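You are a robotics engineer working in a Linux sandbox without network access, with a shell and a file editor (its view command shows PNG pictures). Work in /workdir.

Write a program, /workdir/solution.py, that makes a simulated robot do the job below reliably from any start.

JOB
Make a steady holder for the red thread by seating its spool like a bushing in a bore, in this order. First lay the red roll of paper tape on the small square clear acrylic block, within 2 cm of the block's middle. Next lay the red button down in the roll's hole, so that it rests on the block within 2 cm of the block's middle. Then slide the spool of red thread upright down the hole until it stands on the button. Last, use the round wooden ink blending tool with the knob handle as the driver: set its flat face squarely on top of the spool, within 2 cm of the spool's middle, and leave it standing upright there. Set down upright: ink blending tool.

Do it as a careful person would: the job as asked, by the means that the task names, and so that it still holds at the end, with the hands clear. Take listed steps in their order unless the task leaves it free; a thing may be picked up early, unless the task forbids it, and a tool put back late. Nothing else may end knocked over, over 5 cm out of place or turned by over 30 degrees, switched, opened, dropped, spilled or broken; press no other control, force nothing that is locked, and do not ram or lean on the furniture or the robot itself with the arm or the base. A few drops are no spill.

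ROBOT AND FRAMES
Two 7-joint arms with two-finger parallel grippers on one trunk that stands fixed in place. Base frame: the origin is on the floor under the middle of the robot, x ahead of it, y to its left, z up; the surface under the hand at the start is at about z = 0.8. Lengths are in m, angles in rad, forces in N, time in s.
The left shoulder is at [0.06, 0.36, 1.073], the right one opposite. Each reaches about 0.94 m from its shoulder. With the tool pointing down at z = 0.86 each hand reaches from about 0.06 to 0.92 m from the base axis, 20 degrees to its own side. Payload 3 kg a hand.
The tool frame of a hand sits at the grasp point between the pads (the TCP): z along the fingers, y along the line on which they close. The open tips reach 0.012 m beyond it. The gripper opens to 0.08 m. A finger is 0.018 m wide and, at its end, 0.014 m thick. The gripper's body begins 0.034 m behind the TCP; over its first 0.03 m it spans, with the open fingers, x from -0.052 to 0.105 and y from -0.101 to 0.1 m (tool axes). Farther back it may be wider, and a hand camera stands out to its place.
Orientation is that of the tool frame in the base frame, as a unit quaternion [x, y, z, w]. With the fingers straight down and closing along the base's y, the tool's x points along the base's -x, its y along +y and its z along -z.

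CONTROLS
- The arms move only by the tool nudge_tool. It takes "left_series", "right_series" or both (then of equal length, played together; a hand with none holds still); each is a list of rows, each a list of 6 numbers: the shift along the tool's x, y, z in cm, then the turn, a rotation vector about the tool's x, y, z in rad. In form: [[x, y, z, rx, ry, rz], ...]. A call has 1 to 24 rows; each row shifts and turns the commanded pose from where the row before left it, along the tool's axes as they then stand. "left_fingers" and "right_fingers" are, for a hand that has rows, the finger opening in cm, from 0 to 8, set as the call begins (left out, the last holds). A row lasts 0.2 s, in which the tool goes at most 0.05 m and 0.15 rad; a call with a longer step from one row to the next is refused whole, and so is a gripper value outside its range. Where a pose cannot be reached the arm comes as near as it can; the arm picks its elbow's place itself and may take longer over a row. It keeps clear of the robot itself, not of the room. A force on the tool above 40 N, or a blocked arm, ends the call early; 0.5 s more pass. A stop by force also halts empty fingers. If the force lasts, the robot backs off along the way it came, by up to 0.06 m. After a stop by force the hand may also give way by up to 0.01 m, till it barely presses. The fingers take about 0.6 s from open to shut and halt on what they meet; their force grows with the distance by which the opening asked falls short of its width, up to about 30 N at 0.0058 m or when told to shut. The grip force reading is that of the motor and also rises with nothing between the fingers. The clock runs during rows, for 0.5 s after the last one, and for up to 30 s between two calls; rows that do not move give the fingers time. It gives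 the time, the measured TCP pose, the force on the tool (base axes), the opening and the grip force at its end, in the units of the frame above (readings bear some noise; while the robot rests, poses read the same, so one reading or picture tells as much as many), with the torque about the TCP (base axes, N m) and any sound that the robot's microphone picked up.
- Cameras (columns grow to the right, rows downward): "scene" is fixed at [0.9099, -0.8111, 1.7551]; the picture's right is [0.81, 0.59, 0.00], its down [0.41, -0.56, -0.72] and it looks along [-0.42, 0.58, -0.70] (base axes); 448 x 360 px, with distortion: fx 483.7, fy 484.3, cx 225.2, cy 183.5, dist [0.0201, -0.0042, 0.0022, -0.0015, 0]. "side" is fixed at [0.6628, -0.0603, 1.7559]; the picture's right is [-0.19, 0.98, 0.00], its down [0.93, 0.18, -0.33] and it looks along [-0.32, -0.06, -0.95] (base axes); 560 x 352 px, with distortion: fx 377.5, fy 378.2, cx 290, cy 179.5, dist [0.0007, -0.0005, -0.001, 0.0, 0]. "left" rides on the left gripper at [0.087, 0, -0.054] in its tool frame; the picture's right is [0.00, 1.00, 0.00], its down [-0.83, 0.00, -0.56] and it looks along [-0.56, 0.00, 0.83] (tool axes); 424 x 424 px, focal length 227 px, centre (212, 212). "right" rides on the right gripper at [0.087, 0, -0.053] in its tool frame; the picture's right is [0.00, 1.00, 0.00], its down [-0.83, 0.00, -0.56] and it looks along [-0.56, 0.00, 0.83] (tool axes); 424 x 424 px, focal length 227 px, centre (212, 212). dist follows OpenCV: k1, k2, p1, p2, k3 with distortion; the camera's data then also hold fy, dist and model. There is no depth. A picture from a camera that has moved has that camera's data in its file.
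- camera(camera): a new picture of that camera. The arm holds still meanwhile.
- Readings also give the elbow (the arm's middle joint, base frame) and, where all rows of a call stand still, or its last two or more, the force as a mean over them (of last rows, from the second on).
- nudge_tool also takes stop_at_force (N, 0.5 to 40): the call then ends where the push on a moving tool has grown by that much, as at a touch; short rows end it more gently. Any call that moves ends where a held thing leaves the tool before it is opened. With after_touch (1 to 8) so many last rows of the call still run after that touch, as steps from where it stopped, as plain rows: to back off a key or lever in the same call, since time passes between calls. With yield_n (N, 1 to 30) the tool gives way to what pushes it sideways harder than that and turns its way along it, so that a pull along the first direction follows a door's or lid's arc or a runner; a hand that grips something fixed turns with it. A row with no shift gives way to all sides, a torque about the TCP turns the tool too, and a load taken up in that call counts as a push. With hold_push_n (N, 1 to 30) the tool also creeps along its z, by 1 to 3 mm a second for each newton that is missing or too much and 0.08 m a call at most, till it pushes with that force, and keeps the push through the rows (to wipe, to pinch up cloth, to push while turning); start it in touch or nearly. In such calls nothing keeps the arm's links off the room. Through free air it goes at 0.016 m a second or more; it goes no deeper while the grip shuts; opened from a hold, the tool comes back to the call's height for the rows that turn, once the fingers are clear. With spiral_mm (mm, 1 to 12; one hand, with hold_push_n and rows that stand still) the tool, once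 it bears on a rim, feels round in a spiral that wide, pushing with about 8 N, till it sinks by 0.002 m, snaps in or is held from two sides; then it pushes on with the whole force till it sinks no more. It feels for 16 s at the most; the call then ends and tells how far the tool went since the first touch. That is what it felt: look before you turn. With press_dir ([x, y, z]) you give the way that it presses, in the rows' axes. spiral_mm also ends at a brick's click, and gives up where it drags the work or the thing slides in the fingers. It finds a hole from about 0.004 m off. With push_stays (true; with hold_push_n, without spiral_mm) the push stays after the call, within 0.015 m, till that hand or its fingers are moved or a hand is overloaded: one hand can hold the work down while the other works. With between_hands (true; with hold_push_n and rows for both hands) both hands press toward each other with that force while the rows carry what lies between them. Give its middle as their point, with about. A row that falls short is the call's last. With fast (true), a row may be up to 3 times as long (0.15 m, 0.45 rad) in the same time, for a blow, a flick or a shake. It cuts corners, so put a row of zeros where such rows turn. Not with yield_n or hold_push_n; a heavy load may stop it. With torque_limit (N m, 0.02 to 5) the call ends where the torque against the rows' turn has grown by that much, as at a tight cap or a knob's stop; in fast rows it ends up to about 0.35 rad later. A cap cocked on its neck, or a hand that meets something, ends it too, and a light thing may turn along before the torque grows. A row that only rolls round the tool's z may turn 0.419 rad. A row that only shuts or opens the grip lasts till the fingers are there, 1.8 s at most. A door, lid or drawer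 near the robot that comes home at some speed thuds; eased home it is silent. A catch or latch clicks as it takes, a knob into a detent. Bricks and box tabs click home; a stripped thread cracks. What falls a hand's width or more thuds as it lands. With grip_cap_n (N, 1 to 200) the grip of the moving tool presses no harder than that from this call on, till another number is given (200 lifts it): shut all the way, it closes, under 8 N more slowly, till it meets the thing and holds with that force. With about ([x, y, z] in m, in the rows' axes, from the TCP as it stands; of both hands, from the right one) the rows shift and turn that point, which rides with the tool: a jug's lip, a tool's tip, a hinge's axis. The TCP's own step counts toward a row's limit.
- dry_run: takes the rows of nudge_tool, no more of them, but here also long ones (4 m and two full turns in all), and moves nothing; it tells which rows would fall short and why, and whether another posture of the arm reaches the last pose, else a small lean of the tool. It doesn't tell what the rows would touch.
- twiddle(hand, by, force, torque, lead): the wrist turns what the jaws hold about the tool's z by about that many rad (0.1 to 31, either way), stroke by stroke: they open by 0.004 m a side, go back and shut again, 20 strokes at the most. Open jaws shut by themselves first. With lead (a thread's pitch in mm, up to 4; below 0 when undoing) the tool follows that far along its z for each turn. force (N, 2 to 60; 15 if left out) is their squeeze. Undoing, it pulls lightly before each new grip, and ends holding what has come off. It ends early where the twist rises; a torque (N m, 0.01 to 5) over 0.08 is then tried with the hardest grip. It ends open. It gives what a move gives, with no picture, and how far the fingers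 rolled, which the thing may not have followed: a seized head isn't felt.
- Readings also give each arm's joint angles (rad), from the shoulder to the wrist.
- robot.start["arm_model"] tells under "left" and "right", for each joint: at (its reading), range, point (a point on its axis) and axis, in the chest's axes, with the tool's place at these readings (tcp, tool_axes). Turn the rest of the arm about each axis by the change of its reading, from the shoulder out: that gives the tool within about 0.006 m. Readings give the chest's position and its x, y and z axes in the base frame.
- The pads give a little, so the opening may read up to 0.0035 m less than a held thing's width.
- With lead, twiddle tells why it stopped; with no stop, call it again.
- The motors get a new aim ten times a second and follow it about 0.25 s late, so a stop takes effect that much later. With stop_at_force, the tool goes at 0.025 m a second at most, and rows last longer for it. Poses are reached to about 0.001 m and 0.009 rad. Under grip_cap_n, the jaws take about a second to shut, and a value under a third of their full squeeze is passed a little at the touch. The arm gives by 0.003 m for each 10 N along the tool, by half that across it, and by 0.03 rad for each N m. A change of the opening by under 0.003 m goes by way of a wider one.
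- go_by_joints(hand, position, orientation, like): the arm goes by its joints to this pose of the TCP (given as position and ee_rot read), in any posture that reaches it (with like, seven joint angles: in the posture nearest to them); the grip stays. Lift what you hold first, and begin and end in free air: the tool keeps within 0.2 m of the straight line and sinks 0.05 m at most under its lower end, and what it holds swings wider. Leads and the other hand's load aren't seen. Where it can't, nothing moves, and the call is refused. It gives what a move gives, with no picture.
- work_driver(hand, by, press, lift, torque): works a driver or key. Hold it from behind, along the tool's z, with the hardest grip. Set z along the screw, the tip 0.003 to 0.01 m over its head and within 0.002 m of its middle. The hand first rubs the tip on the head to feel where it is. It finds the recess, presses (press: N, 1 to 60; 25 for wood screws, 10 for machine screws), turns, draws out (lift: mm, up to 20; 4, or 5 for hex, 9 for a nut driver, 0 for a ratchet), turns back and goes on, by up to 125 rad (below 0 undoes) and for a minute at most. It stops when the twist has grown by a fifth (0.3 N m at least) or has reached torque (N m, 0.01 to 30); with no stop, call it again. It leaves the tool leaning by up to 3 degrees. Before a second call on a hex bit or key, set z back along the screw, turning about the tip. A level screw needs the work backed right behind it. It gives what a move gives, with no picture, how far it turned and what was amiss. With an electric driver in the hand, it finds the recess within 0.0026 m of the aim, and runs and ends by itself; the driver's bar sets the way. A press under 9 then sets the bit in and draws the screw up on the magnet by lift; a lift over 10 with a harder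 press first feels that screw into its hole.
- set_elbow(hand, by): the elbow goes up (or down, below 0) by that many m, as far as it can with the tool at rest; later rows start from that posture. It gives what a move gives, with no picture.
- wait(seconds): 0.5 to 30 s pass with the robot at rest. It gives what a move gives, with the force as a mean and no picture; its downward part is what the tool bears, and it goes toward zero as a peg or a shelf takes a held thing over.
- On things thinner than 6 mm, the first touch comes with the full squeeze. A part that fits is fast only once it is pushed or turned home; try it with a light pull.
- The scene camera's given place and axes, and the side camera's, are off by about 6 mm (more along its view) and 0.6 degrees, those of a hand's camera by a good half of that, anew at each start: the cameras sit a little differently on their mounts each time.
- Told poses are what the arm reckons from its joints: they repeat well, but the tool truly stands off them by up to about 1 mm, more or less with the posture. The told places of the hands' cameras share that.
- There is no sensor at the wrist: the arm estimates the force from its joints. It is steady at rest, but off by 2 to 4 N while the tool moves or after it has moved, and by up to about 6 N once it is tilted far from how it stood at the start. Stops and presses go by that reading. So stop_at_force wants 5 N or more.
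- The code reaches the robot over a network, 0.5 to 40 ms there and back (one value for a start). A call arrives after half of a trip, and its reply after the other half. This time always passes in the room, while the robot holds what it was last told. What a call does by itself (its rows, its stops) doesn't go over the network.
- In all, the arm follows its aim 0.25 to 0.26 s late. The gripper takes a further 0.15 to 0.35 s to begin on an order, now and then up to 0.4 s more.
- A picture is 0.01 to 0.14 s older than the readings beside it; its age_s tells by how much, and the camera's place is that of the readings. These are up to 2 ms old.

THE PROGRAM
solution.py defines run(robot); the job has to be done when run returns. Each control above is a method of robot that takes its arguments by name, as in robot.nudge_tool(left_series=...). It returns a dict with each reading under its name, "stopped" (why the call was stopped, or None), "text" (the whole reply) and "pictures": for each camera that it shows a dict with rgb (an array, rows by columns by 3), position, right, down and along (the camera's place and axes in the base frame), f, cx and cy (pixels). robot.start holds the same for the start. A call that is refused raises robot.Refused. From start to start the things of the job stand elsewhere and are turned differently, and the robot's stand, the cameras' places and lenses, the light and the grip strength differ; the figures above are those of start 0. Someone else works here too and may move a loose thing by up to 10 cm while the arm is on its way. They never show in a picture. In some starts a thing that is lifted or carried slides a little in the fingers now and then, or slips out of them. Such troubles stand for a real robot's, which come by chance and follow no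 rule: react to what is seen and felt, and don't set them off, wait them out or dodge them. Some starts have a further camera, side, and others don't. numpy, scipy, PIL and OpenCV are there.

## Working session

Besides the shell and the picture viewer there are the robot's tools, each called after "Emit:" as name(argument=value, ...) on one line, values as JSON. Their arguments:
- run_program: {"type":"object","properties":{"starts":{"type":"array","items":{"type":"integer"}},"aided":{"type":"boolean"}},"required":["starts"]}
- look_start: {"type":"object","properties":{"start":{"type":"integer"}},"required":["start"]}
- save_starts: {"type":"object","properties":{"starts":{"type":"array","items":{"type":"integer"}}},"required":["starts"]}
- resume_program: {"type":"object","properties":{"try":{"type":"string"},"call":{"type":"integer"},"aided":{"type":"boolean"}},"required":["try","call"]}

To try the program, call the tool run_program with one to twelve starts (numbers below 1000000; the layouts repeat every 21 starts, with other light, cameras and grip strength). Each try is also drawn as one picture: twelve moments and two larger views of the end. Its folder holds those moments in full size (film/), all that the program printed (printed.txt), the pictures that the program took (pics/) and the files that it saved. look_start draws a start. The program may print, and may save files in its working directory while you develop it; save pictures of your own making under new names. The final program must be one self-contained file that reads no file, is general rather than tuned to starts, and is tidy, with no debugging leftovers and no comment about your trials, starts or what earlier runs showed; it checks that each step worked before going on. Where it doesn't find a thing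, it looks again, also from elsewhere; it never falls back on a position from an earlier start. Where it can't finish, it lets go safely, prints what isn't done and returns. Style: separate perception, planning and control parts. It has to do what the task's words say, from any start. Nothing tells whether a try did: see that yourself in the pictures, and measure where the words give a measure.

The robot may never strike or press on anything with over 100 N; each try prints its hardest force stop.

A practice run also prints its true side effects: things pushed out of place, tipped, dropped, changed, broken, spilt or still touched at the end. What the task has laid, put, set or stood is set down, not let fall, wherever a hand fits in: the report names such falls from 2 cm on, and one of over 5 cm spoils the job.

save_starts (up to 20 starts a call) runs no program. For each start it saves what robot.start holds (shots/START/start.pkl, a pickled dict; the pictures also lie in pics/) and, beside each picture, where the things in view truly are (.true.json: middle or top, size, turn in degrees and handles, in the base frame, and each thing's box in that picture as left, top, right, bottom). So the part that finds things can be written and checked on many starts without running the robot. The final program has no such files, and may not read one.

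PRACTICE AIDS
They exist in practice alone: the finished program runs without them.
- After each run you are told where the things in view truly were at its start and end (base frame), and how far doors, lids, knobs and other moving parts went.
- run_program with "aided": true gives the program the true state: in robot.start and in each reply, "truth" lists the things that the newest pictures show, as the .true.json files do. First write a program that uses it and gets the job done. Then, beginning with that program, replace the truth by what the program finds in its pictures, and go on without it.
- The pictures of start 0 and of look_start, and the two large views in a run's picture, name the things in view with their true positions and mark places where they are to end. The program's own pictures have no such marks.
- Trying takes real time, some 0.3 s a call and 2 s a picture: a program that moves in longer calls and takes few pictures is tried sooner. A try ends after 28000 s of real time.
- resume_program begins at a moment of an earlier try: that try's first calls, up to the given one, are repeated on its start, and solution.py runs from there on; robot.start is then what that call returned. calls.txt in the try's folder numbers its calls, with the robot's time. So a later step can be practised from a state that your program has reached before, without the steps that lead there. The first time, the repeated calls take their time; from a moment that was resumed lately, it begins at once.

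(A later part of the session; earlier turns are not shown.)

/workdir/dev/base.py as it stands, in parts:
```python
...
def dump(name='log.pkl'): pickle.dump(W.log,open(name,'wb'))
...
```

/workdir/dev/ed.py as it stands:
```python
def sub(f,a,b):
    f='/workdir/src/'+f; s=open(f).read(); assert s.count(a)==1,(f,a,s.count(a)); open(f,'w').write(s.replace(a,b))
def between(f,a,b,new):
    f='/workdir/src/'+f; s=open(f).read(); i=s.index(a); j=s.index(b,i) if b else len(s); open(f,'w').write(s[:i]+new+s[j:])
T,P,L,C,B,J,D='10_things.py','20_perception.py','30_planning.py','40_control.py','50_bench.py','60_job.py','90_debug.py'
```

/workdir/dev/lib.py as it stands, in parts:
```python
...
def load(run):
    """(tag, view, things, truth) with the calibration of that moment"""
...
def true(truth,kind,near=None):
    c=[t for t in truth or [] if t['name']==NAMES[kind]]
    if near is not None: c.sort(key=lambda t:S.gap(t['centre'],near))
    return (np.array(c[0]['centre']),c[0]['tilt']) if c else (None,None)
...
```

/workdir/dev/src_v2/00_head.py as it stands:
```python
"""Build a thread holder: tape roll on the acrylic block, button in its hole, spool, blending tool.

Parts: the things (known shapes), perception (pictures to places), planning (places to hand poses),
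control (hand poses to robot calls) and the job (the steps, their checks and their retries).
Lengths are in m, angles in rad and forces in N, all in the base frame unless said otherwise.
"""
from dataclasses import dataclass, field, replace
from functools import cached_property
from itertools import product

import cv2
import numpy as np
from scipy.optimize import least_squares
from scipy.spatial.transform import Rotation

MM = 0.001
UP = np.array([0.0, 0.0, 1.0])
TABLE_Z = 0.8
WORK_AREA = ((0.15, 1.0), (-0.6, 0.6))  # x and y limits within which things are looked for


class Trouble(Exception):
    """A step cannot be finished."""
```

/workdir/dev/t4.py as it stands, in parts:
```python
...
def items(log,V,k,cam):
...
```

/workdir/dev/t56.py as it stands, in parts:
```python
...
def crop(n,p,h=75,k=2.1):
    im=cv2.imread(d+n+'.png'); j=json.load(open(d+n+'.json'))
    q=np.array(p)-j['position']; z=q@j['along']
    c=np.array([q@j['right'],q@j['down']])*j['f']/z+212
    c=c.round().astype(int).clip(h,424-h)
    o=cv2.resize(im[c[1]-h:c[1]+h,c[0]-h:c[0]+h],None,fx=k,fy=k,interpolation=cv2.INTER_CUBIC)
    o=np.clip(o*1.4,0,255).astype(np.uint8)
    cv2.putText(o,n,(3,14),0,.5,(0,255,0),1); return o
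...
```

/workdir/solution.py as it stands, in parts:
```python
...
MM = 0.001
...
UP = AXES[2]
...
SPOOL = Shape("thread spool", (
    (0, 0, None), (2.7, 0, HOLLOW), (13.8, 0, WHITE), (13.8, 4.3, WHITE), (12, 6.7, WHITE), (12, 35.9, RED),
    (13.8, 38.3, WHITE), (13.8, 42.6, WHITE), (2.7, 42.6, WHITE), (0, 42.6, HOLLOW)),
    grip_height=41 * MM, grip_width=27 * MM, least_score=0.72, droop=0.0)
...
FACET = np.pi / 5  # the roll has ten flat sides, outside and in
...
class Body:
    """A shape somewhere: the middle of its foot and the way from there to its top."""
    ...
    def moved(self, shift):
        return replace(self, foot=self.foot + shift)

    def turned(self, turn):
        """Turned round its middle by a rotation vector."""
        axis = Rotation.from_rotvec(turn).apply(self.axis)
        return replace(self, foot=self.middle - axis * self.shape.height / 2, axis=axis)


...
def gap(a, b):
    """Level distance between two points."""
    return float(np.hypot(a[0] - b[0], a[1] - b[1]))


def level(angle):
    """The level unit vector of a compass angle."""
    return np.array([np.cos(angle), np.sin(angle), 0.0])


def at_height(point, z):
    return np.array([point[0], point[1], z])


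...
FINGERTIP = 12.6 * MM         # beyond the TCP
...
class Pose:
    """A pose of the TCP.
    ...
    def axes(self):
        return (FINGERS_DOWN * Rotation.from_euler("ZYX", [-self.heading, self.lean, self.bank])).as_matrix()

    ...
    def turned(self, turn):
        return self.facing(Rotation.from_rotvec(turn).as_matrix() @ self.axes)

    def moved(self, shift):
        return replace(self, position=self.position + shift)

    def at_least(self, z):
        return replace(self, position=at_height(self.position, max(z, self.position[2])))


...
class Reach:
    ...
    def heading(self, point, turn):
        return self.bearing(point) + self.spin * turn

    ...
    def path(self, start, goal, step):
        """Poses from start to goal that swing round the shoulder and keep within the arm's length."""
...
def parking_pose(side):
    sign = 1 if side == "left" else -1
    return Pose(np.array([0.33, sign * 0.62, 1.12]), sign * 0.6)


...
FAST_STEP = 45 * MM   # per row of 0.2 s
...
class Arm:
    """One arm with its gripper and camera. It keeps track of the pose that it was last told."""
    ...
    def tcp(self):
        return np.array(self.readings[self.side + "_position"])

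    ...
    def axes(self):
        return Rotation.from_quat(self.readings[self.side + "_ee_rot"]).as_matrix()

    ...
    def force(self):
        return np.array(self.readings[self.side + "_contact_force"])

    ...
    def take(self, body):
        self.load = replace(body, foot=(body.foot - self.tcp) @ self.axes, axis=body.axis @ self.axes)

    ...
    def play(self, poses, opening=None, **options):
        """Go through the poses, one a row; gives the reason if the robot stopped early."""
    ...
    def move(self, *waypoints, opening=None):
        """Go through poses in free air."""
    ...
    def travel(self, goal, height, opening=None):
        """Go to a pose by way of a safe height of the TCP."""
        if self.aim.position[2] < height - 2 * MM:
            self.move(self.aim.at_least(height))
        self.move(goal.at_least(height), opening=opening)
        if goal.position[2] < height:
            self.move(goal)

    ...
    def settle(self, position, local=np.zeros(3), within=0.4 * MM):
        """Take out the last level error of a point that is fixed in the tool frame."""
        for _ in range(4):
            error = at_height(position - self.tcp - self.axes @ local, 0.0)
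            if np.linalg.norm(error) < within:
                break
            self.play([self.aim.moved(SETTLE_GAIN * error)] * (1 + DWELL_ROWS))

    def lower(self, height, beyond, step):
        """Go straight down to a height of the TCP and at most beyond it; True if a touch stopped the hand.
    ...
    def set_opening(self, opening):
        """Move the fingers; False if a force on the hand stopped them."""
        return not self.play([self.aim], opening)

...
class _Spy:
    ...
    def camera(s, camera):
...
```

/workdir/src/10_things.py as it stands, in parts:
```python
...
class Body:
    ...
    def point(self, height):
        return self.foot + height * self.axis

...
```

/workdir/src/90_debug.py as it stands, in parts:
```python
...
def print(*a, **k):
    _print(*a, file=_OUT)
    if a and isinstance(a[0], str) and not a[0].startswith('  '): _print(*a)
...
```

```bash
cd /workdir; cat runs/048_start131/printed.txt | head; wc -l runs/048_start131/calls.txt; ls runs/048_start131/; cat dev/e60.py | head -30; cat dev/e61.py | head -30; head -5 runs/049_start131/calls.txt; grep -h "grasp/set_opening" runs/0[34]*/debug.txt | awk '{print $(NF)}' | awk '$1>0.025&&$1<0.029' | sort | uniq -c; ls -la --time-style=full-iso runs/061_start131 | head -20
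```

```text
Trouble: the red button slipped out of the fingers
Trouble: the thread spool does not stand upright in the middle of the roll's hole
Trouble: the thread spool does not stand where it was set
Trouble: the thread spool does not stand where it was set
Trouble: the tape roll is no longer in its place
Trouble: the tape roll does not stand where it was set
Trouble: the tape roll is nowhere to be seen
Trouble: the tape roll is nowhere to be seen
Trouble: the tape roll is nowhere to be seen
Trouble: the tape roll is nowhere to be seen
533 runs/048_start131/calls.txt
calls.txt
film
film.png
pics
printed.txt
solution.py
from ed import *
H='00_head.py'
sub(H,'''    """An arm has come only near to where it was to go."""
''','''    """An arm has come only near to the pose to which it was to go."""

    def __init__(self, side, pose):
        super().__init__(f"the {side} arm cannot reach {pose.position.round(3)}")
        self.side, self.pose = side, pose
''')
between(P,'def fit(view, guess','def align(','''def fit(view, guess, reach=8, others=(), base=()):
    """The guess slid at its height to where it fits the view best, with its score; its base slides along."""
    def template_of(body):
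        return Template(view, [part.moved(body.foot - guess.foot) for part in base] + [body], others)

    body = guess
    for round_ in range(4):
        template = template_of(body)
        if template.seen.sum() < 30:
            return replace(body, score=0.0)
        if round_:
            template.adopt_colours()
        body = shifted(view, body, template.best_shift(2 if round_ else reach, template.seen)[0])
    return replace(body, score=template_of(body).score())


''')
sub(L,'''    spin: float

''','''    spin: float
    setbacks: list = field(default_factory=list)  # poses in which the arm has failed
from ed import *
sub(L,'PASSING_GAP = 10 * MM         # from the things of the job','PASSING_GAP = 18 * MM         # from the things of the job; more than a load can slide in the fingers')
sub(L,'> 0 and room > PASSING_GAP:','> 0 and room > 10 * MM:')
sub(B,'def set_down(self, arm, place, foot, start=12 * MM):','def set_down(self, arm, place, foot, start=PASSING_GAP):')
sub(B,'''    # ----- handling -----
''','''    def confirm(self, guess):
        """Measure a thing with the arm that sees it best; one that is not near the guess is noted as lost."""
        body, views = self.measure(self.arm_to_see(guess.foot, exactly=True), guess)
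        if body is None:
            self.lose(guess)
        return body, views

    # ----- handling -----
''')
sub(J,'''            if later in bench.things and gap(bench.things[later].foot, bench.block) < BLOCK_SIDE:
                bench.set_aside(later)
''','''            body = bench.things.get(later)
            if body is not None and gap(body.foot, bench.block) < BLOCK_SIDE and bench.confirm(body)[0] is not None:
                bench.set_aside(later)
''')
sub(J,'''        bench = self.bench
        guess = bench.things.get(shape, Body(shape, foot))
        body, views = bench.measure(bench.arm_to_see(foot, exactly=True), guess)
        if body is None:
            bench.lose(guess)
            raise''','''        body, views = self.bench.confirm(self.bench.things.get(shape, Body(shape, foot)))
        if body is None:
            raise''')
1 2.2 s nudge_tool
2 4.1 s nudge_tool
3 4.1 s camera
4 4.1 s camera
5 6.1 s nudge_tool
      4 0.0262
      3 0.0264
      4 0.0265
     30 0.0266
     55 0.0267
      8 0.0268
     12 0.0269
     31 0.027
      5 0.0271
total 122132
drwxr-xr-x   4 agent agent      4096 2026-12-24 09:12:28.611562941 +0000 .
drwxr-xr-x 140 agent agent      4096 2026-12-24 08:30:40.383471267 +0000 ..
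-rw-r--r--   1 agent agent     14784 1970-01-01 00:00:00.000000000 +0000 calls.txt
-rw-r--r--   1 agent agent     91951 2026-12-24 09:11:36.859561049 +0000 debug.txt
drwxr-xr-x   2 agent agent      4096 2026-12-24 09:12:28.215562926 +0000 film
-rw-r--r--   1 agent agent   1272612 1970-01-01 00:00:00.000000000 +0000 film.png
-rw-r--r--   1 agent agent 123531068 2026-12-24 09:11:36.935561052 +0000 log.pkl
drwxr-xr-x   2 agent agent     20480 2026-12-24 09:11:27.164967099 +0000 pics
-rw-r--r--   1 agent agent       929 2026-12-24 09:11:36.859561049 +0000 printed.txt
-rw-r--r--   1 agent agent     99284 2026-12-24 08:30:40.387359269 +0000 solution.py
```

View /workdir/runs/048_start131/film.png

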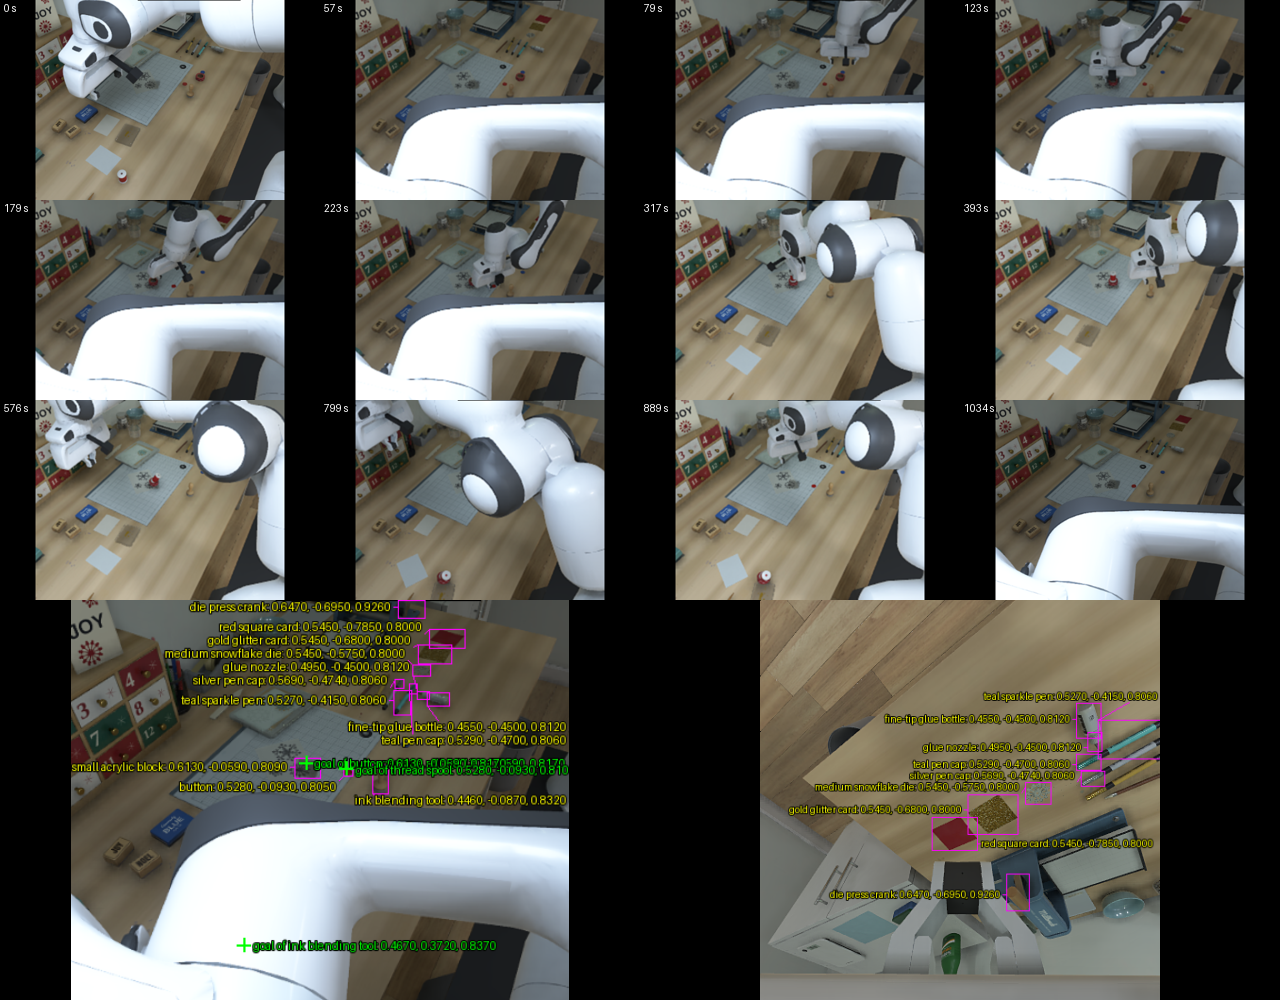

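```bash
cd /workdir; wc -l runs/049_start131/calls.txt; N=$(wc -l < runs/049_start131/calls.txt); awk -v n=$N 'NR>n-75 && NR<=n' runs/048_start131/calls.txt | awk '{printf "%s:%s%s ",$1,$2,($4=="camera"?"C":"")}'; echo; ls runs/048_start131/pics/*.png | wc -l; ls runs/048_start131/pics/*.png | sed 's/.*\///' | tr '\n' ' ' | cut -c1-1500; for r in 048_start13[0-9] 048_start14*; do :; done; ls -ld --time-style=full-iso runs/04[7-9]* runs/05* runs/060* | awk '{print $7,$9}' | cut -c1-8,19- | tr '\n' ';'; nproc; uptime
```

```text
266 runs/049_start131/calls.txt
192:369.8C 193:371.2 194:372.5 195:374.1 196:374.1C 197:377.9 198:377.9C 199:380.8 200:380.9C 201:384.6 202:384.6C 203:388.8 204:390.1 205:391.4 206:392.8 207:392.8C 208:395.0 209:396.3 210:397.4 211:401.5 212:401.5C 213:405.2 214:406.5 215:407.9 216:412.0 217:412.9 218:414.2 219:415.9 220:415.9C 221:419.6 222:419.6C 223:421.6 224:421.6C 225:425.4 226:425.4C 227:430.9 228:432.2 229:432.2C 230:433.9 231:433.9C 232:437.6 233:437.6C 234:441.5 235:441.5C 236:443.2 237:443.3C 238:446.8 239:446.8C 240:448.6 241:448.6C 242:452.3 243:452.4C 244:456.4 245:457.7 246:459.0 247:460.4 248:461.7 249:463.0 250:463.0C 251:465.2 252:466.5 253:467.7 254:472.4 255:473.7 256:475.1 257:476.4 258:477.7 259:482.3 260:483.2 261:484.5 262:488.5 263:488.5C 264:493.1 265:493.1C 266:498.4 
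185
000_left.png 000_right.png 000_scene.png 000_side.png 003_left.png 004_right.png 008_left.png 009_right.png 013_left.png 014_right.png 018_left.png 021_left.png 025_left.png 032_right.png 035_right.png 037_right.png 040_right.png 042_right.png 045_right.png 048_right.png 050_right.png 055_right.png 064_right.png 066_right.png 079_right.png 082_right.png 084_right.png 087_right.png 091_right.png 107_right.png 109_right.png 113_right.png 117_right.png 119_right.png 123_right.png 126_right.png 128_right.png 140_right.png 149_right.png 154_left.png 156_left.png 158_left.png 160_left.png 162_left.png 165_left.png 167_left.png 169_left.png 172_left.png 183_left.png 190_left.png 196_left.png 200_left.png 202_left.png 206_left.png 208_left.png 213_left.png 219_left.png 226_left.png 231_left.png 233_left.png 235_left.png 237_left.png 243_left.png 248_left.png 257_left.png 259_left.png 261_left.png 263_left.png 266_left.png 268_left.png 271_left.png 273_left.png 275_left.png 277_left.png 279_left.png 281_left.png 289_left.png 303_left.png 305_left.png 308_left.png 312_left.png 313_right.png 316_left.png 317_right.png 320_left.png 321_right.png 325_left.png 327_left.png 332_left.png 335_left.png 337_left.png 340_left.png 346_left.png 351_left.png 353_left.png 355_left.png 367_left.png 369_left.png 372_left.png 374_left.png 376_left.png 379_left.png 382_left.png 384_left.png 386_left.png 388_left.png 392_left.png 405_left.png 407_left.png 410_left.png 413_left.png 414_right.png 417_left.
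05:29:18 runs/047_start114;05:22:43 runs/047_start120;05:20:55 runs/047_start121;05:21:26 runs/047_start122;05:21:27 runs/047_start123;05:22:41 runs/047_start124;05:23:50 runs/047_start125;05:21:40 runs/047_start126;05:20:50 runs/047_start127;05:22:51 runs/047_start128;05:22:58 runs/047_start129;05:23:35 runs/047_start130;06:04:59 runs/048_start131;05:48:36 runs/048_start132;05:44:20 runs/048_start133;05:41:15 runs/048_start134;05:42:25 runs/048_start135;05:39:50 runs/048_start136;05:40:46 runs/048_start137;05:46:01 runs/048_start138;05:42:00 runs/048_start139;05:41:11 runs/048_start140;05:40:17 runs/048_start141;06:35:51 runs/049_start131;06:44:50 runs/050_start131;06:47:39 runs/051_start131;06:54:49 runs/052_start131;07:07:00 runs/053_start131;07:18:05 runs/054_start131;07:27:03 runs/055_start131;07:37:36 runs/056_start131;07:44:07 runs/057_start131;07:59:02 runs/058_start131;08:18:03 runs/059_start131;08:21:42 runs/060_start131;08:21:42 runs/060_start132;2
 09:13:48 up 20:49,  0 users,  load average: 0.00, 0.05, 0.03
```

```bash
cd /workdir; python3 - <<'E'
from PIL import Image, ImageDraw
import glob
fs=[f for f in sorted(glob.glob('runs/048_start131/pics/*_left.png')) if 183<=int(f.split('/')[-1][:3])<=312][:28]
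S=Image.new('RGB',(7*220,4*220))
for i,f in enumerate(fs):
    im=Image.open(f).convert('RGB').crop((92,70,332,310)).resize((220,220),Image.LANCZOS).point(lambda v:min(255,v*1.3)); ImageDraw.Draw(im).text((3,3),f.split('/')[-1][:3],fill='yellow'); S.paste(im,(i%7*220,i//7*220))
S.save('dev/sheet.png')
E
grep -n camera runs/048_start131/calls.txt | awk '{print $1}' | cut -d: -f1 | awk '$1>150&&$1<270' | tr '\n' ' '
```

```text
152 159 164 168 170 173 175 180 185 192 196 198 200 202 207 212 220 222 224 226 229 231 233 235 237 239 241 243 250 263 265 268 
```

View /workdir/dev/sheet.png

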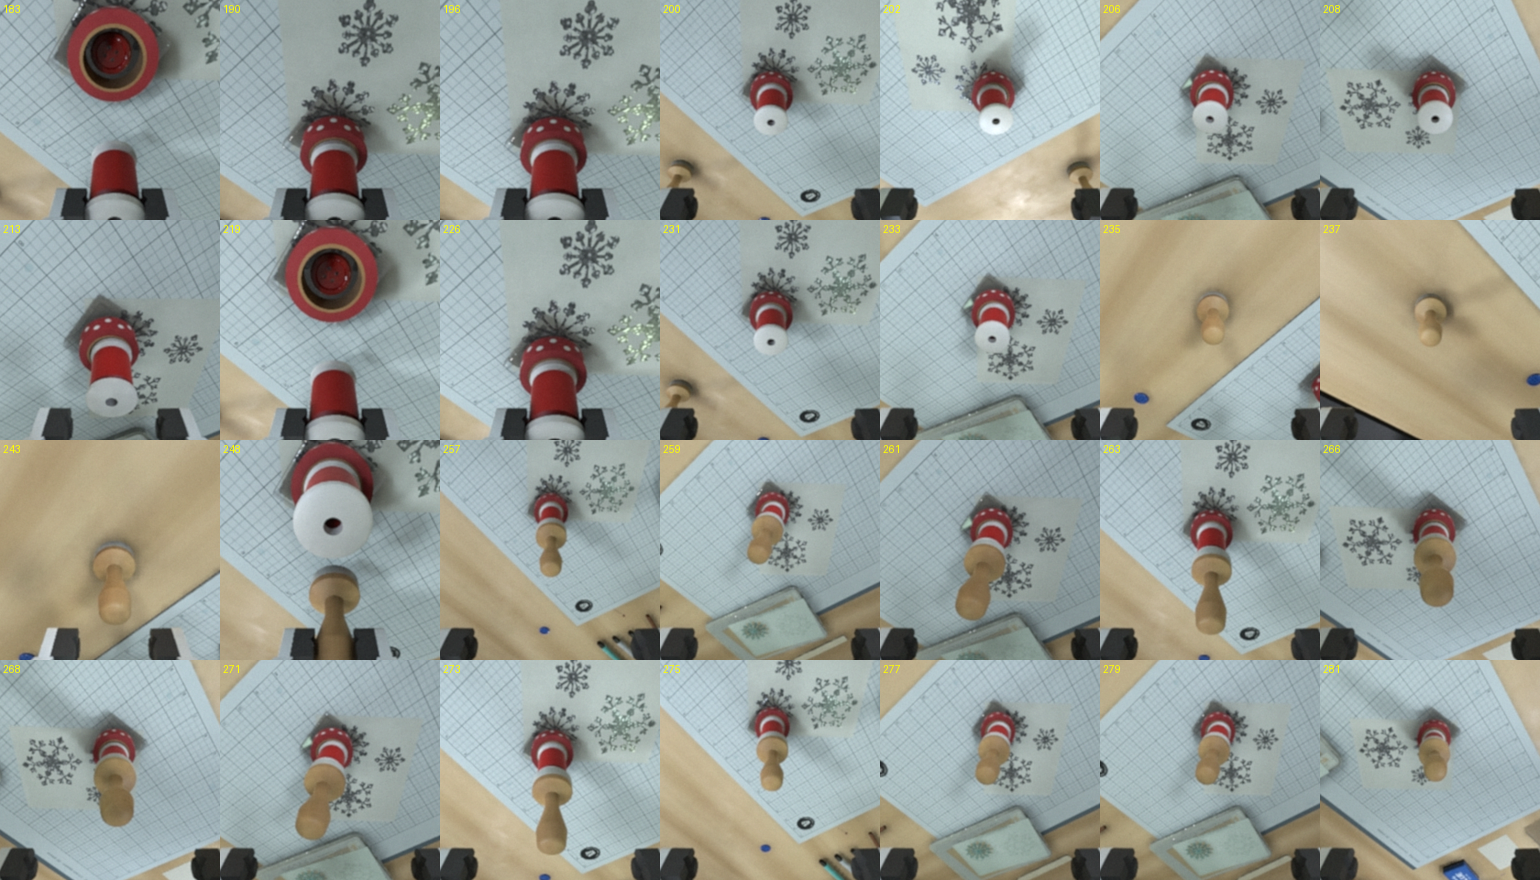

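```bash
cd /workdir/dev; grep -l 'Ins(' e*.py | tr '\n' ' '; for f in $(grep -l 'Ins(' e*.py | grep -v 'e7\|e8'); do echo "== $f"; grep -n 'I.step\|for .* in \|Ins(' $f | cut -c1-210 | head -7; done; for r in $(grep -l '^## ' ../runs/0[0-3]*/printed.txt); do echo $r $(grep -c '^##' $r) minh $(grep '^##' $r | sed 's/.*s,t,h \[\([^]]*\)\].*/\1/' | awk '{print $3}' | sort -g | head -1); done
```

```text
e10.py e11.py e12.py e13.py e14.py e17.py e70.py e71.py e72.py e73.py e76.py e77.py e78.py e79.py == e10.py
3:    I=Ins(R,b,[foot[0],foot[1],0.829]); a=0.52
7:    for F in (8,16,24,28,30,30,30,30): I.step(F,a,-0.0005)
9:    for aa in (0.45,0.38,0.31,0.24,0.18,0.12,0.06,0,0): I.step(30,aa,-0.0005); R.pic('right')
== e11.py
3:    I=Ins(R,b,[foot[0],foot[1],0.829]); a=0.26
7:    for F,aa in ((6,a),(12,a),(16,0.2),(20,0.14),(24,0.08),(26,0.03),(26,0),(26,0)): I.step(F,aa)
10:    for F in (12,3): I.step(F,0,dmax=0.008)
13:    J=Ins(R,[0,0,0.0126],top); J.R0=R0
15:    for F in (8,16,24,32,35): J.step(F,0)
16:    for d in (0.006,0.012,0.018):
22:        for F in (16,28,34): J.step(F,0,dmax=0.007)
== e12.py
4:    I=Ins(R,b,[foot[0],foot[1],0.829],sign=-1,axis='x'); a=0.47
9:    for F in (8,14,20,24,28,30,33,33): I.step(F,a,0); print(W.last['right_width'])
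11:    for aa in (0.40,0.33,0.26,0.2,0.14,0.08,0.03,0,0): I.step(32,aa,0); R.pic('right'); print(W.last['right_width'])
== e13.py
4:    I=Ins(R,b,[foot[0],foot[1],0.829],sign=-1,axis='x'); a=0.47
8:    for F in (8,14,20,26,28): I.step(F,a,0)
10:    for k in range(3):
11:        for c in (0.06,0.12,0.0,-0.06,-0.12,0):
12:            I.step(28,a,0,c,tag=f'c{c}')
== e14.py
3:    J=Ins(R,[0,0,0.0126],[0.6603,-0.0595,0.8715]); J.R0=R0
5:    for F in (8,16,24,32,35): J.step(F,0)
6:    for d in (0.026,0.034,0.042):
14:        for F in (16,28,34): J.step(F,0,dmax=0.007)
== e17.py
1:def yaws(): return [(x['name'].split()[-1],x['yaw']) for x in W.last['truth'] if x['name'].split()[-1] in ('roll','spool')]
4:    for k in (10,7,13,4,16,1):
6:        I=Ins(R,b,hole); I.R0=down(0.3+np.radians(k)); a=0.2
9:        for F,aa in ((6,a),(8,0.1),(8,0.03),(8,0),(16,0),(26,0),(30,0)):
10:            I.step(F,aa,tag=f'k{k}')
14:            for F in (10,15,20,20): I.step(F,0)
16:        for F in (15,3,0): I.step(F,0,dmax=0.008)
../runs/008_start0/printed.txt 31 minh blending
../runs/011_start0/printed.txt 14 minh -0.7
../runs/012_start0/printed.txt 18 minh -17.8
../runs/013_start0/printed.txt 30 minh -1.
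../runs/014_start0/printed.txt 18 minh -2.6
../runs/015_start0/printed.txt 24 minh -5.7
../runs/016_start0/printed.txt 18 minh -0.9
../runs/018_start0/printed.txt 10 minh [(np.float64(0.8159),
../runs/019_start0/printed.txt 66 minh -1.
../runs/020_start0/printed.txt 7 minh [('roll',
../runs/021_start0/printed.txt 5 minh [
../runs/022_start0/printed.txt 5 minh -1
```

```bash
cd /workdir/dev; python3 - <<'E'
import json,glob,numpy as np,pickle
out={}
for n in range(40):
    T={}
    for f in glob.glob(f'../shots/{n}/**/*.true.json',recursive=True):
        j=json.load(open(f)); L=j if isinstance(j,list) else j.get('things',j)
        for t in L: T[t['name']]=t
    if 'red paper tape roll' not in T or 'thread spool' not in T: continue
    r,s=T['red paper tape roll'],T['thread spool']
    st=pickle.load(open(f'../shots/{n}/start.pkl','rb'))
    d={k:max(np.hypot(*(np.array(t['centre'][:2])-[0.06,y])) for t in (r,s)) for k,y in (('left',.36),('right',-.36))}
    side=min(d,key=d.get); tl=T.get('ink blending tool')
    if d[side]<0.72 and tl and np.hypot(*(np.array(tl['centre'])-r['centre'])[:2])>0.15:
        out[n]=(round(float(st['pictures']['scene']['position'][0]),4),side,r['centre'],s['centre']); print(n,out[n],round(d[side],2))
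json.dump(out,open('cands.json','w'))
E
```

```text
0 (0.9099, 'right', [0.353, -0.225, 0.807], [0.443, 0.155, 0.821]) 0.64
3 (0.778, 'left', [0.476, -0.167, 0.807], [0.588, 0.353, 0.821]) 0.67
6 (0.2144, 'left', [0.317, -0.061, 0.807], [0.362, 0.291, 0.821]) 0.49
9 (0.7785, 'right', [0.386, -0.15, 0.807], [0.399, 0.083, 0.821]) 0.56
10 (0.2421, 'left', [0.312, -0.089, 0.807], [0.413, 0.167, 0.821]) 0.51
11 (0.9673, 'left', [0.453, -0.152, 0.807], [0.47, 0.342, 0.821]) 0.65
12 (0.0235, 'right', [0.351, -0.222, 0.807], [0.352, 0.154, 0.821]) 0.59
13 (0.9115, 'left', [0.415, -0.08, 0.807], [0.477, 0.347, 0.821]) 0.57
14 (0.0609, 'right', [0.37, -0.2, 0.807], [0.496, 0.062, 0.821]) 0.61
17 (0.1957, 'right', [0.462, -0.198, 0.807], [0.353, 0.146, 0.821]) 0.58
18 (1.0005, 'left', [0.384, 0.067, 0.807], [0.404, 0.163, 0.821]) 0.44
19 (0.6156, 'right', [0.397, -0.197, 0.807], [0.545, 0.051, 0.821]) 0.64
21 (0.9879, 'right', [0.353, -0.225, 0.807], [0.443, 0.155, 0.821]) 0.64
24 (0.1481, 'left', [0.476, -0.167, 0.807], [0.588, 0.353, 0.821]) 0.67
27 (0.19, 'left', [0.317, -0.061, 0.807], [0.362, 0.291, 0.821]) 0.49
30 (0.8717, 'right', [0.386, -0.15, 0.807], [0.399, 0.083, 0.821]) 0.56
31 (0.8698, 'left', [0.312, -0.089, 0.807], [0.413, 0.167, 0.821]) 0.51
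32 (0.9256, 'left', [0.453, -0.152, 0.807], [0.47, 0.342, 0.821]) 0.65
33 (0.1869, 'right', [0.351, -0.222, 0.807], [0.352, 0.154, 0.821]) 0.59
34 (0.1483, 'left', [0.415, -0.08, 0.807], [0.477, 0.347, 0.821]) 0.57
35 (0.1001, 'right', [0.37, -0.2, 0.807], [0.496, 0.062, 0.821]) 0.61
38 (0.2628, 'right', [0.462, -0.198, 0.807], [0.353, 0.146, 0.821]) 0.58
39 (0.996, 'left', [0.384, 0.067, 0.807], [0.404, 0.163, 0.821]) 0.44
```

```bash
cd /workdir/dev; cat > lab.py <<'E'
def thing(tr,name): return next((t for t in tr or [] if t['name'].split()[-1]==name),None)
class Lab:
    def __init__(s,robot):
        s.n,(_,side,r,sp)=min(CANDS.items(),key=lambda kv:np.abs(np.array(kv[1][0])-robot.start['pictures']['scene']['position']).sum())
        s.robot=robot; s.arm=Arm(robot,side); s.r=np.array(r); s.sp=np.array(sp)
        o=Arm(robot,'left' if side=='right' else 'right'); o.play(o.reach.path(o.aim,parking_pose(o.side),FAST_STEP))
    def over(s,name,c,turn,z,opening):
        arm=s.arm
        for _ in range(3):
            arm.travel(Pose(at_height(c,z),arm.reach.heading(c,turn)),0.9,opening)
            t=thing(arm.readings['truth'],name) or thing(s.robot.camera(camera=arm.side)['truth'],name)
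            if t is None or gap(t['centre'],c)<0.003: return c,t
            c=np.array(t['centre'])
        return c,t
    def exact(s,pose,opening=None):
        s.arm.move(pose,opening=opening); s.arm.settle(pose.position,within=0.3*MM)
    def centre_roll(s,off):
        arm=s.arm; c,t=s.over('roll',s.r,0.8,0.9,0.052)
        want=arm.reach.heading(c,2.35); flats=np.radians(t['yaw']+18+off)+FACET*np.arange(-20,20); s.d=d=min(flats,key=lambda f:abs(f-want)); s.u=level(d); s.v=np.cross(UP,s.u)
        arm.move(Pose(at_height(c,0.85),d-arm.reach.spin*np.pi/2),Pose(at_height(c,0.819),d-arm.reach.spin*np.pi/2)); arm.set_opening(0); a=arm.tcp@s.u; arm.set_opening(0.052)
        arm.move(Pose(at_height(c,0.819),d)); arm.set_opening(0); b=arm.tcp@s.v; arm.set_opening(0.052)
        s.hole=a*s.u+b*s.v+0.815*UP; arm.move(arm.aim.at_least(0.9)); s.rep('roll')
    def take_spool(s,h,along=False):
        arm=s.arm; c,t=s.over('spool',s.sp,0.0,0.9,0.044); h0=arm.aim.heading
        arm.move(Pose(at_height(c,0.841),h0)); arm.set_opening(0); y=arm.axes[:,1]; a=arm.tcp@y; arm.set_opening(0.044)
        arm.move(Pose(at_height(c,0.8+h),h0+arm.reach.spin*np.pi/2)); arm.set_opening(0); x=arm.axes[:,0]
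        foot=at_height(arm.tcp,0.8); foot=foot+y*(a-foot@y); arm.take(Body(SPOOL,foot)); print('w',arm.opening,'load',arm.load.foot.round(4))
        s.load=arm.load; arm.load=None
        s.head=s.d-(arm.reach.spin*np.pi/2 if along else 0)
        arm.move(arm.aim.moved(0.07*UP)); arm.move(s.pose(0,0.02,0).moved(0.03*UP))
    def pose(s,x,h,a,t=0):
        p=Pose(s.hole,s.head).turned(s.v*a); return replace(p,position=s.hole+x*s.u+t*s.v+h*UP-p.axes@s.load.foot)
    def foot(s):
        f=s.arm.tcp+s.arm.axes@s.load.foot-s.hole; return np.array([f@s.u,f@s.v,f[2]])
    def land(s,x,a):
        arm=s.arm; s.exact(s.pose(x,0.0138*np.sin(a)+0.004,a)); arm.lower(arm.tcp[2]-0.004,0.02,1.2*MM); s.rep('land'); s.a=a
        b=arm.aim.position+arm.aim.axes@s.load.foot-s.hole; s.b=np.array([b@s.u,b@s.v,b[2]]); s.x=x
    def step(s,F,a,x):
        arm=s.arm; f=s.foot(); s.b[0]+=0.4*(s.x-f[0])+x-s.x; s.x=x; s.b[1]+=0.4*(0-f[1]); s.b[2]-=np.clip((F-arm.force[2])/2600,-0.003,0.003)
        g=s.pose(s.b[0],s.b[2],a,s.b[1]); st=arm.play(arm.reach.path(arm.aim,g,0.001)+[g]*2); s.rep(f'F{F} a{np.degrees(a):.0f} x{x*1000:.1f}'+(' STOP' if st else ''))
        if st: s.b=s.foot()
    def unload(s,a):
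        arm=s.arm; f=s.foot(); g=s.pose(f[0],f[2]+0.0005,a,f[1]); arm.play(arm.reach.path(arm.aim,g,0.003)+[g]*2); s.b=s.foot()
    def state(s):
        tr=s.arm.readings['truth']; r,p=thing(tr,'roll'),thing(tr,'spool'); s.depth=0; s.tilt=0
        if not r: return 'unseen'
        o=(np.array(r['centre'])-s.hole)*1000; out=f"r {o@s.u:.0f},{o@s.v:.0f} y{r['yaw']:.0f} t{r['tilt']}"
        if p and gap(p['centre'],r['centre'])<0.05:
            d=(np.array(p['centre'])-r['centre'])*1000; a=np.radians(p['tilt']); s.tilt=p['tilt']; s.depth=-(p['centre'][2]*1000-21.45*np.cos(a)-815)
            out+=f" sp t{p['tilt']} x{d@s.u-21.45*np.sin(a):.1f} v{d@s.v:.0f} h{-s.depth:.1f}"
        return out
    def rep(s,tag):
        F=s.arm.force; print(tag,'|',*( (s.foot()*1000).round(1) if hasattr(s,'load') else ()),'| F',round(F@s.u),round(F@s.v),round(F[2]),'|',s.state(),'w',round(s.arm.opening*1000,1))
    def release(s):
        s.arm.set_opening(0.044); s.arm.move(s.arm.aim.moved(0.04*UP)); s.rep('released')
    def finger(s,x,top):
        s.load=Body(SPOOL,np.array([0,0,FINGERTIP])); s.head=s.d; arm=s.arm
        arm.move(s.pose(x,top+0.02,0),opening=0.0); s.exact(s.pose(x,top+0.004,0)); arm.lower(arm.tcp[2]-0.004,0.006,1.2*MM); s.rep('touch')
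        b=arm.aim.position+arm.aim.axes@s.load.foot-s.hole; s.b=np.array([b@s.u,b@s.v,b[2]]); s.x=x
R=np.radians
def inhand(L,off,h,along,a,a2):
    L.centre_roll(off); L.take_spool(h,along); x=-0.0006*np.sin(a)/0.5
    L.land(x,a)
    for F in (12,18,24,30,33,33):
        L.step(F,a,x)
        if L.tilt>np.degrees(a)+14 or L.depth>3.5: break
    else:
        for dx in (0.001,0.002,0,-0.001,-0.002,0):
            L.step(32,a,x+dx)
            if L.depth>3.5: break
        else:
            for aa in np.linspace(a,a2,6)[1:]: L.step(32,aa,x)
            a=a2
    L.unload(a); L.release()
def rock(L,off,x0):
    L.centre_roll(off); L.take_spool(0.041); L.land(x0,0); L.release(); L.finger(0.006,0.0429)
    for F in (12,20,26,30,30): L.step(F,0,0.006)
    for k in range(1,16):
        L.step(30,0,0.006+0.0016*k)
        if L.tilt>33 or L.depth>3.5: break
    L.unload(0); L.release()
def fall(L,off,a,x):
    L.centre_roll(off); L.take_spool(0.041); L.land(x,a); L.step(10,a,x); L.step(12,a,x); L.unload(a); L.release()
E
python3 - <<'E'
import json,pickle
c=json.load(open('cands.json'))
for n in c: c[n][0]=[round(float(x),4) for x in pickle.load(open(f'../shots/{n}/start.pkl','rb'))['pictures']['scene']['position']]
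open('cands.py','w').write('CANDS='+repr({int(k):v for k,v in c.items()})+'\n')
E
cat > f1.py <<'E'
def run(robot):
    L=Lab(robot)
    f,*a={0:(inhand,0,0.026,False,R(30),R(15)),3:(inhand,18,0.026,False,R(30),R(15)),9:(inhand,0,0.026,False,R(20),R(34)),11:(inhand,0,0.026,True,R(32),R(45)),
     12:(inhand,0,0.041,False,R(15),R(28)),13:(inhand,18,0.041,False,R(15),R(28)),14:(rock,0,0),17:(rock,0,-0.0007),19:(rock,18,0),21:(rock,18,-0.0007),24:(fall,0,R(10),-0.0005),30:(fall,0,R(24),-0.0005)}[L.n]
    print(f.__name__,np.round(a,4)); f(L,*a)
E
cat > y.sh <<'E'
#!/bin/bash
cd /workdir; cat src/[0-4]*.py dev/cands.py dev/lab.py dev/$1 > solution.py; python3 -m py_compile solution.py
E
chmod +x y.sh; ./y.sh f1.py
```

```text
(no output)
```

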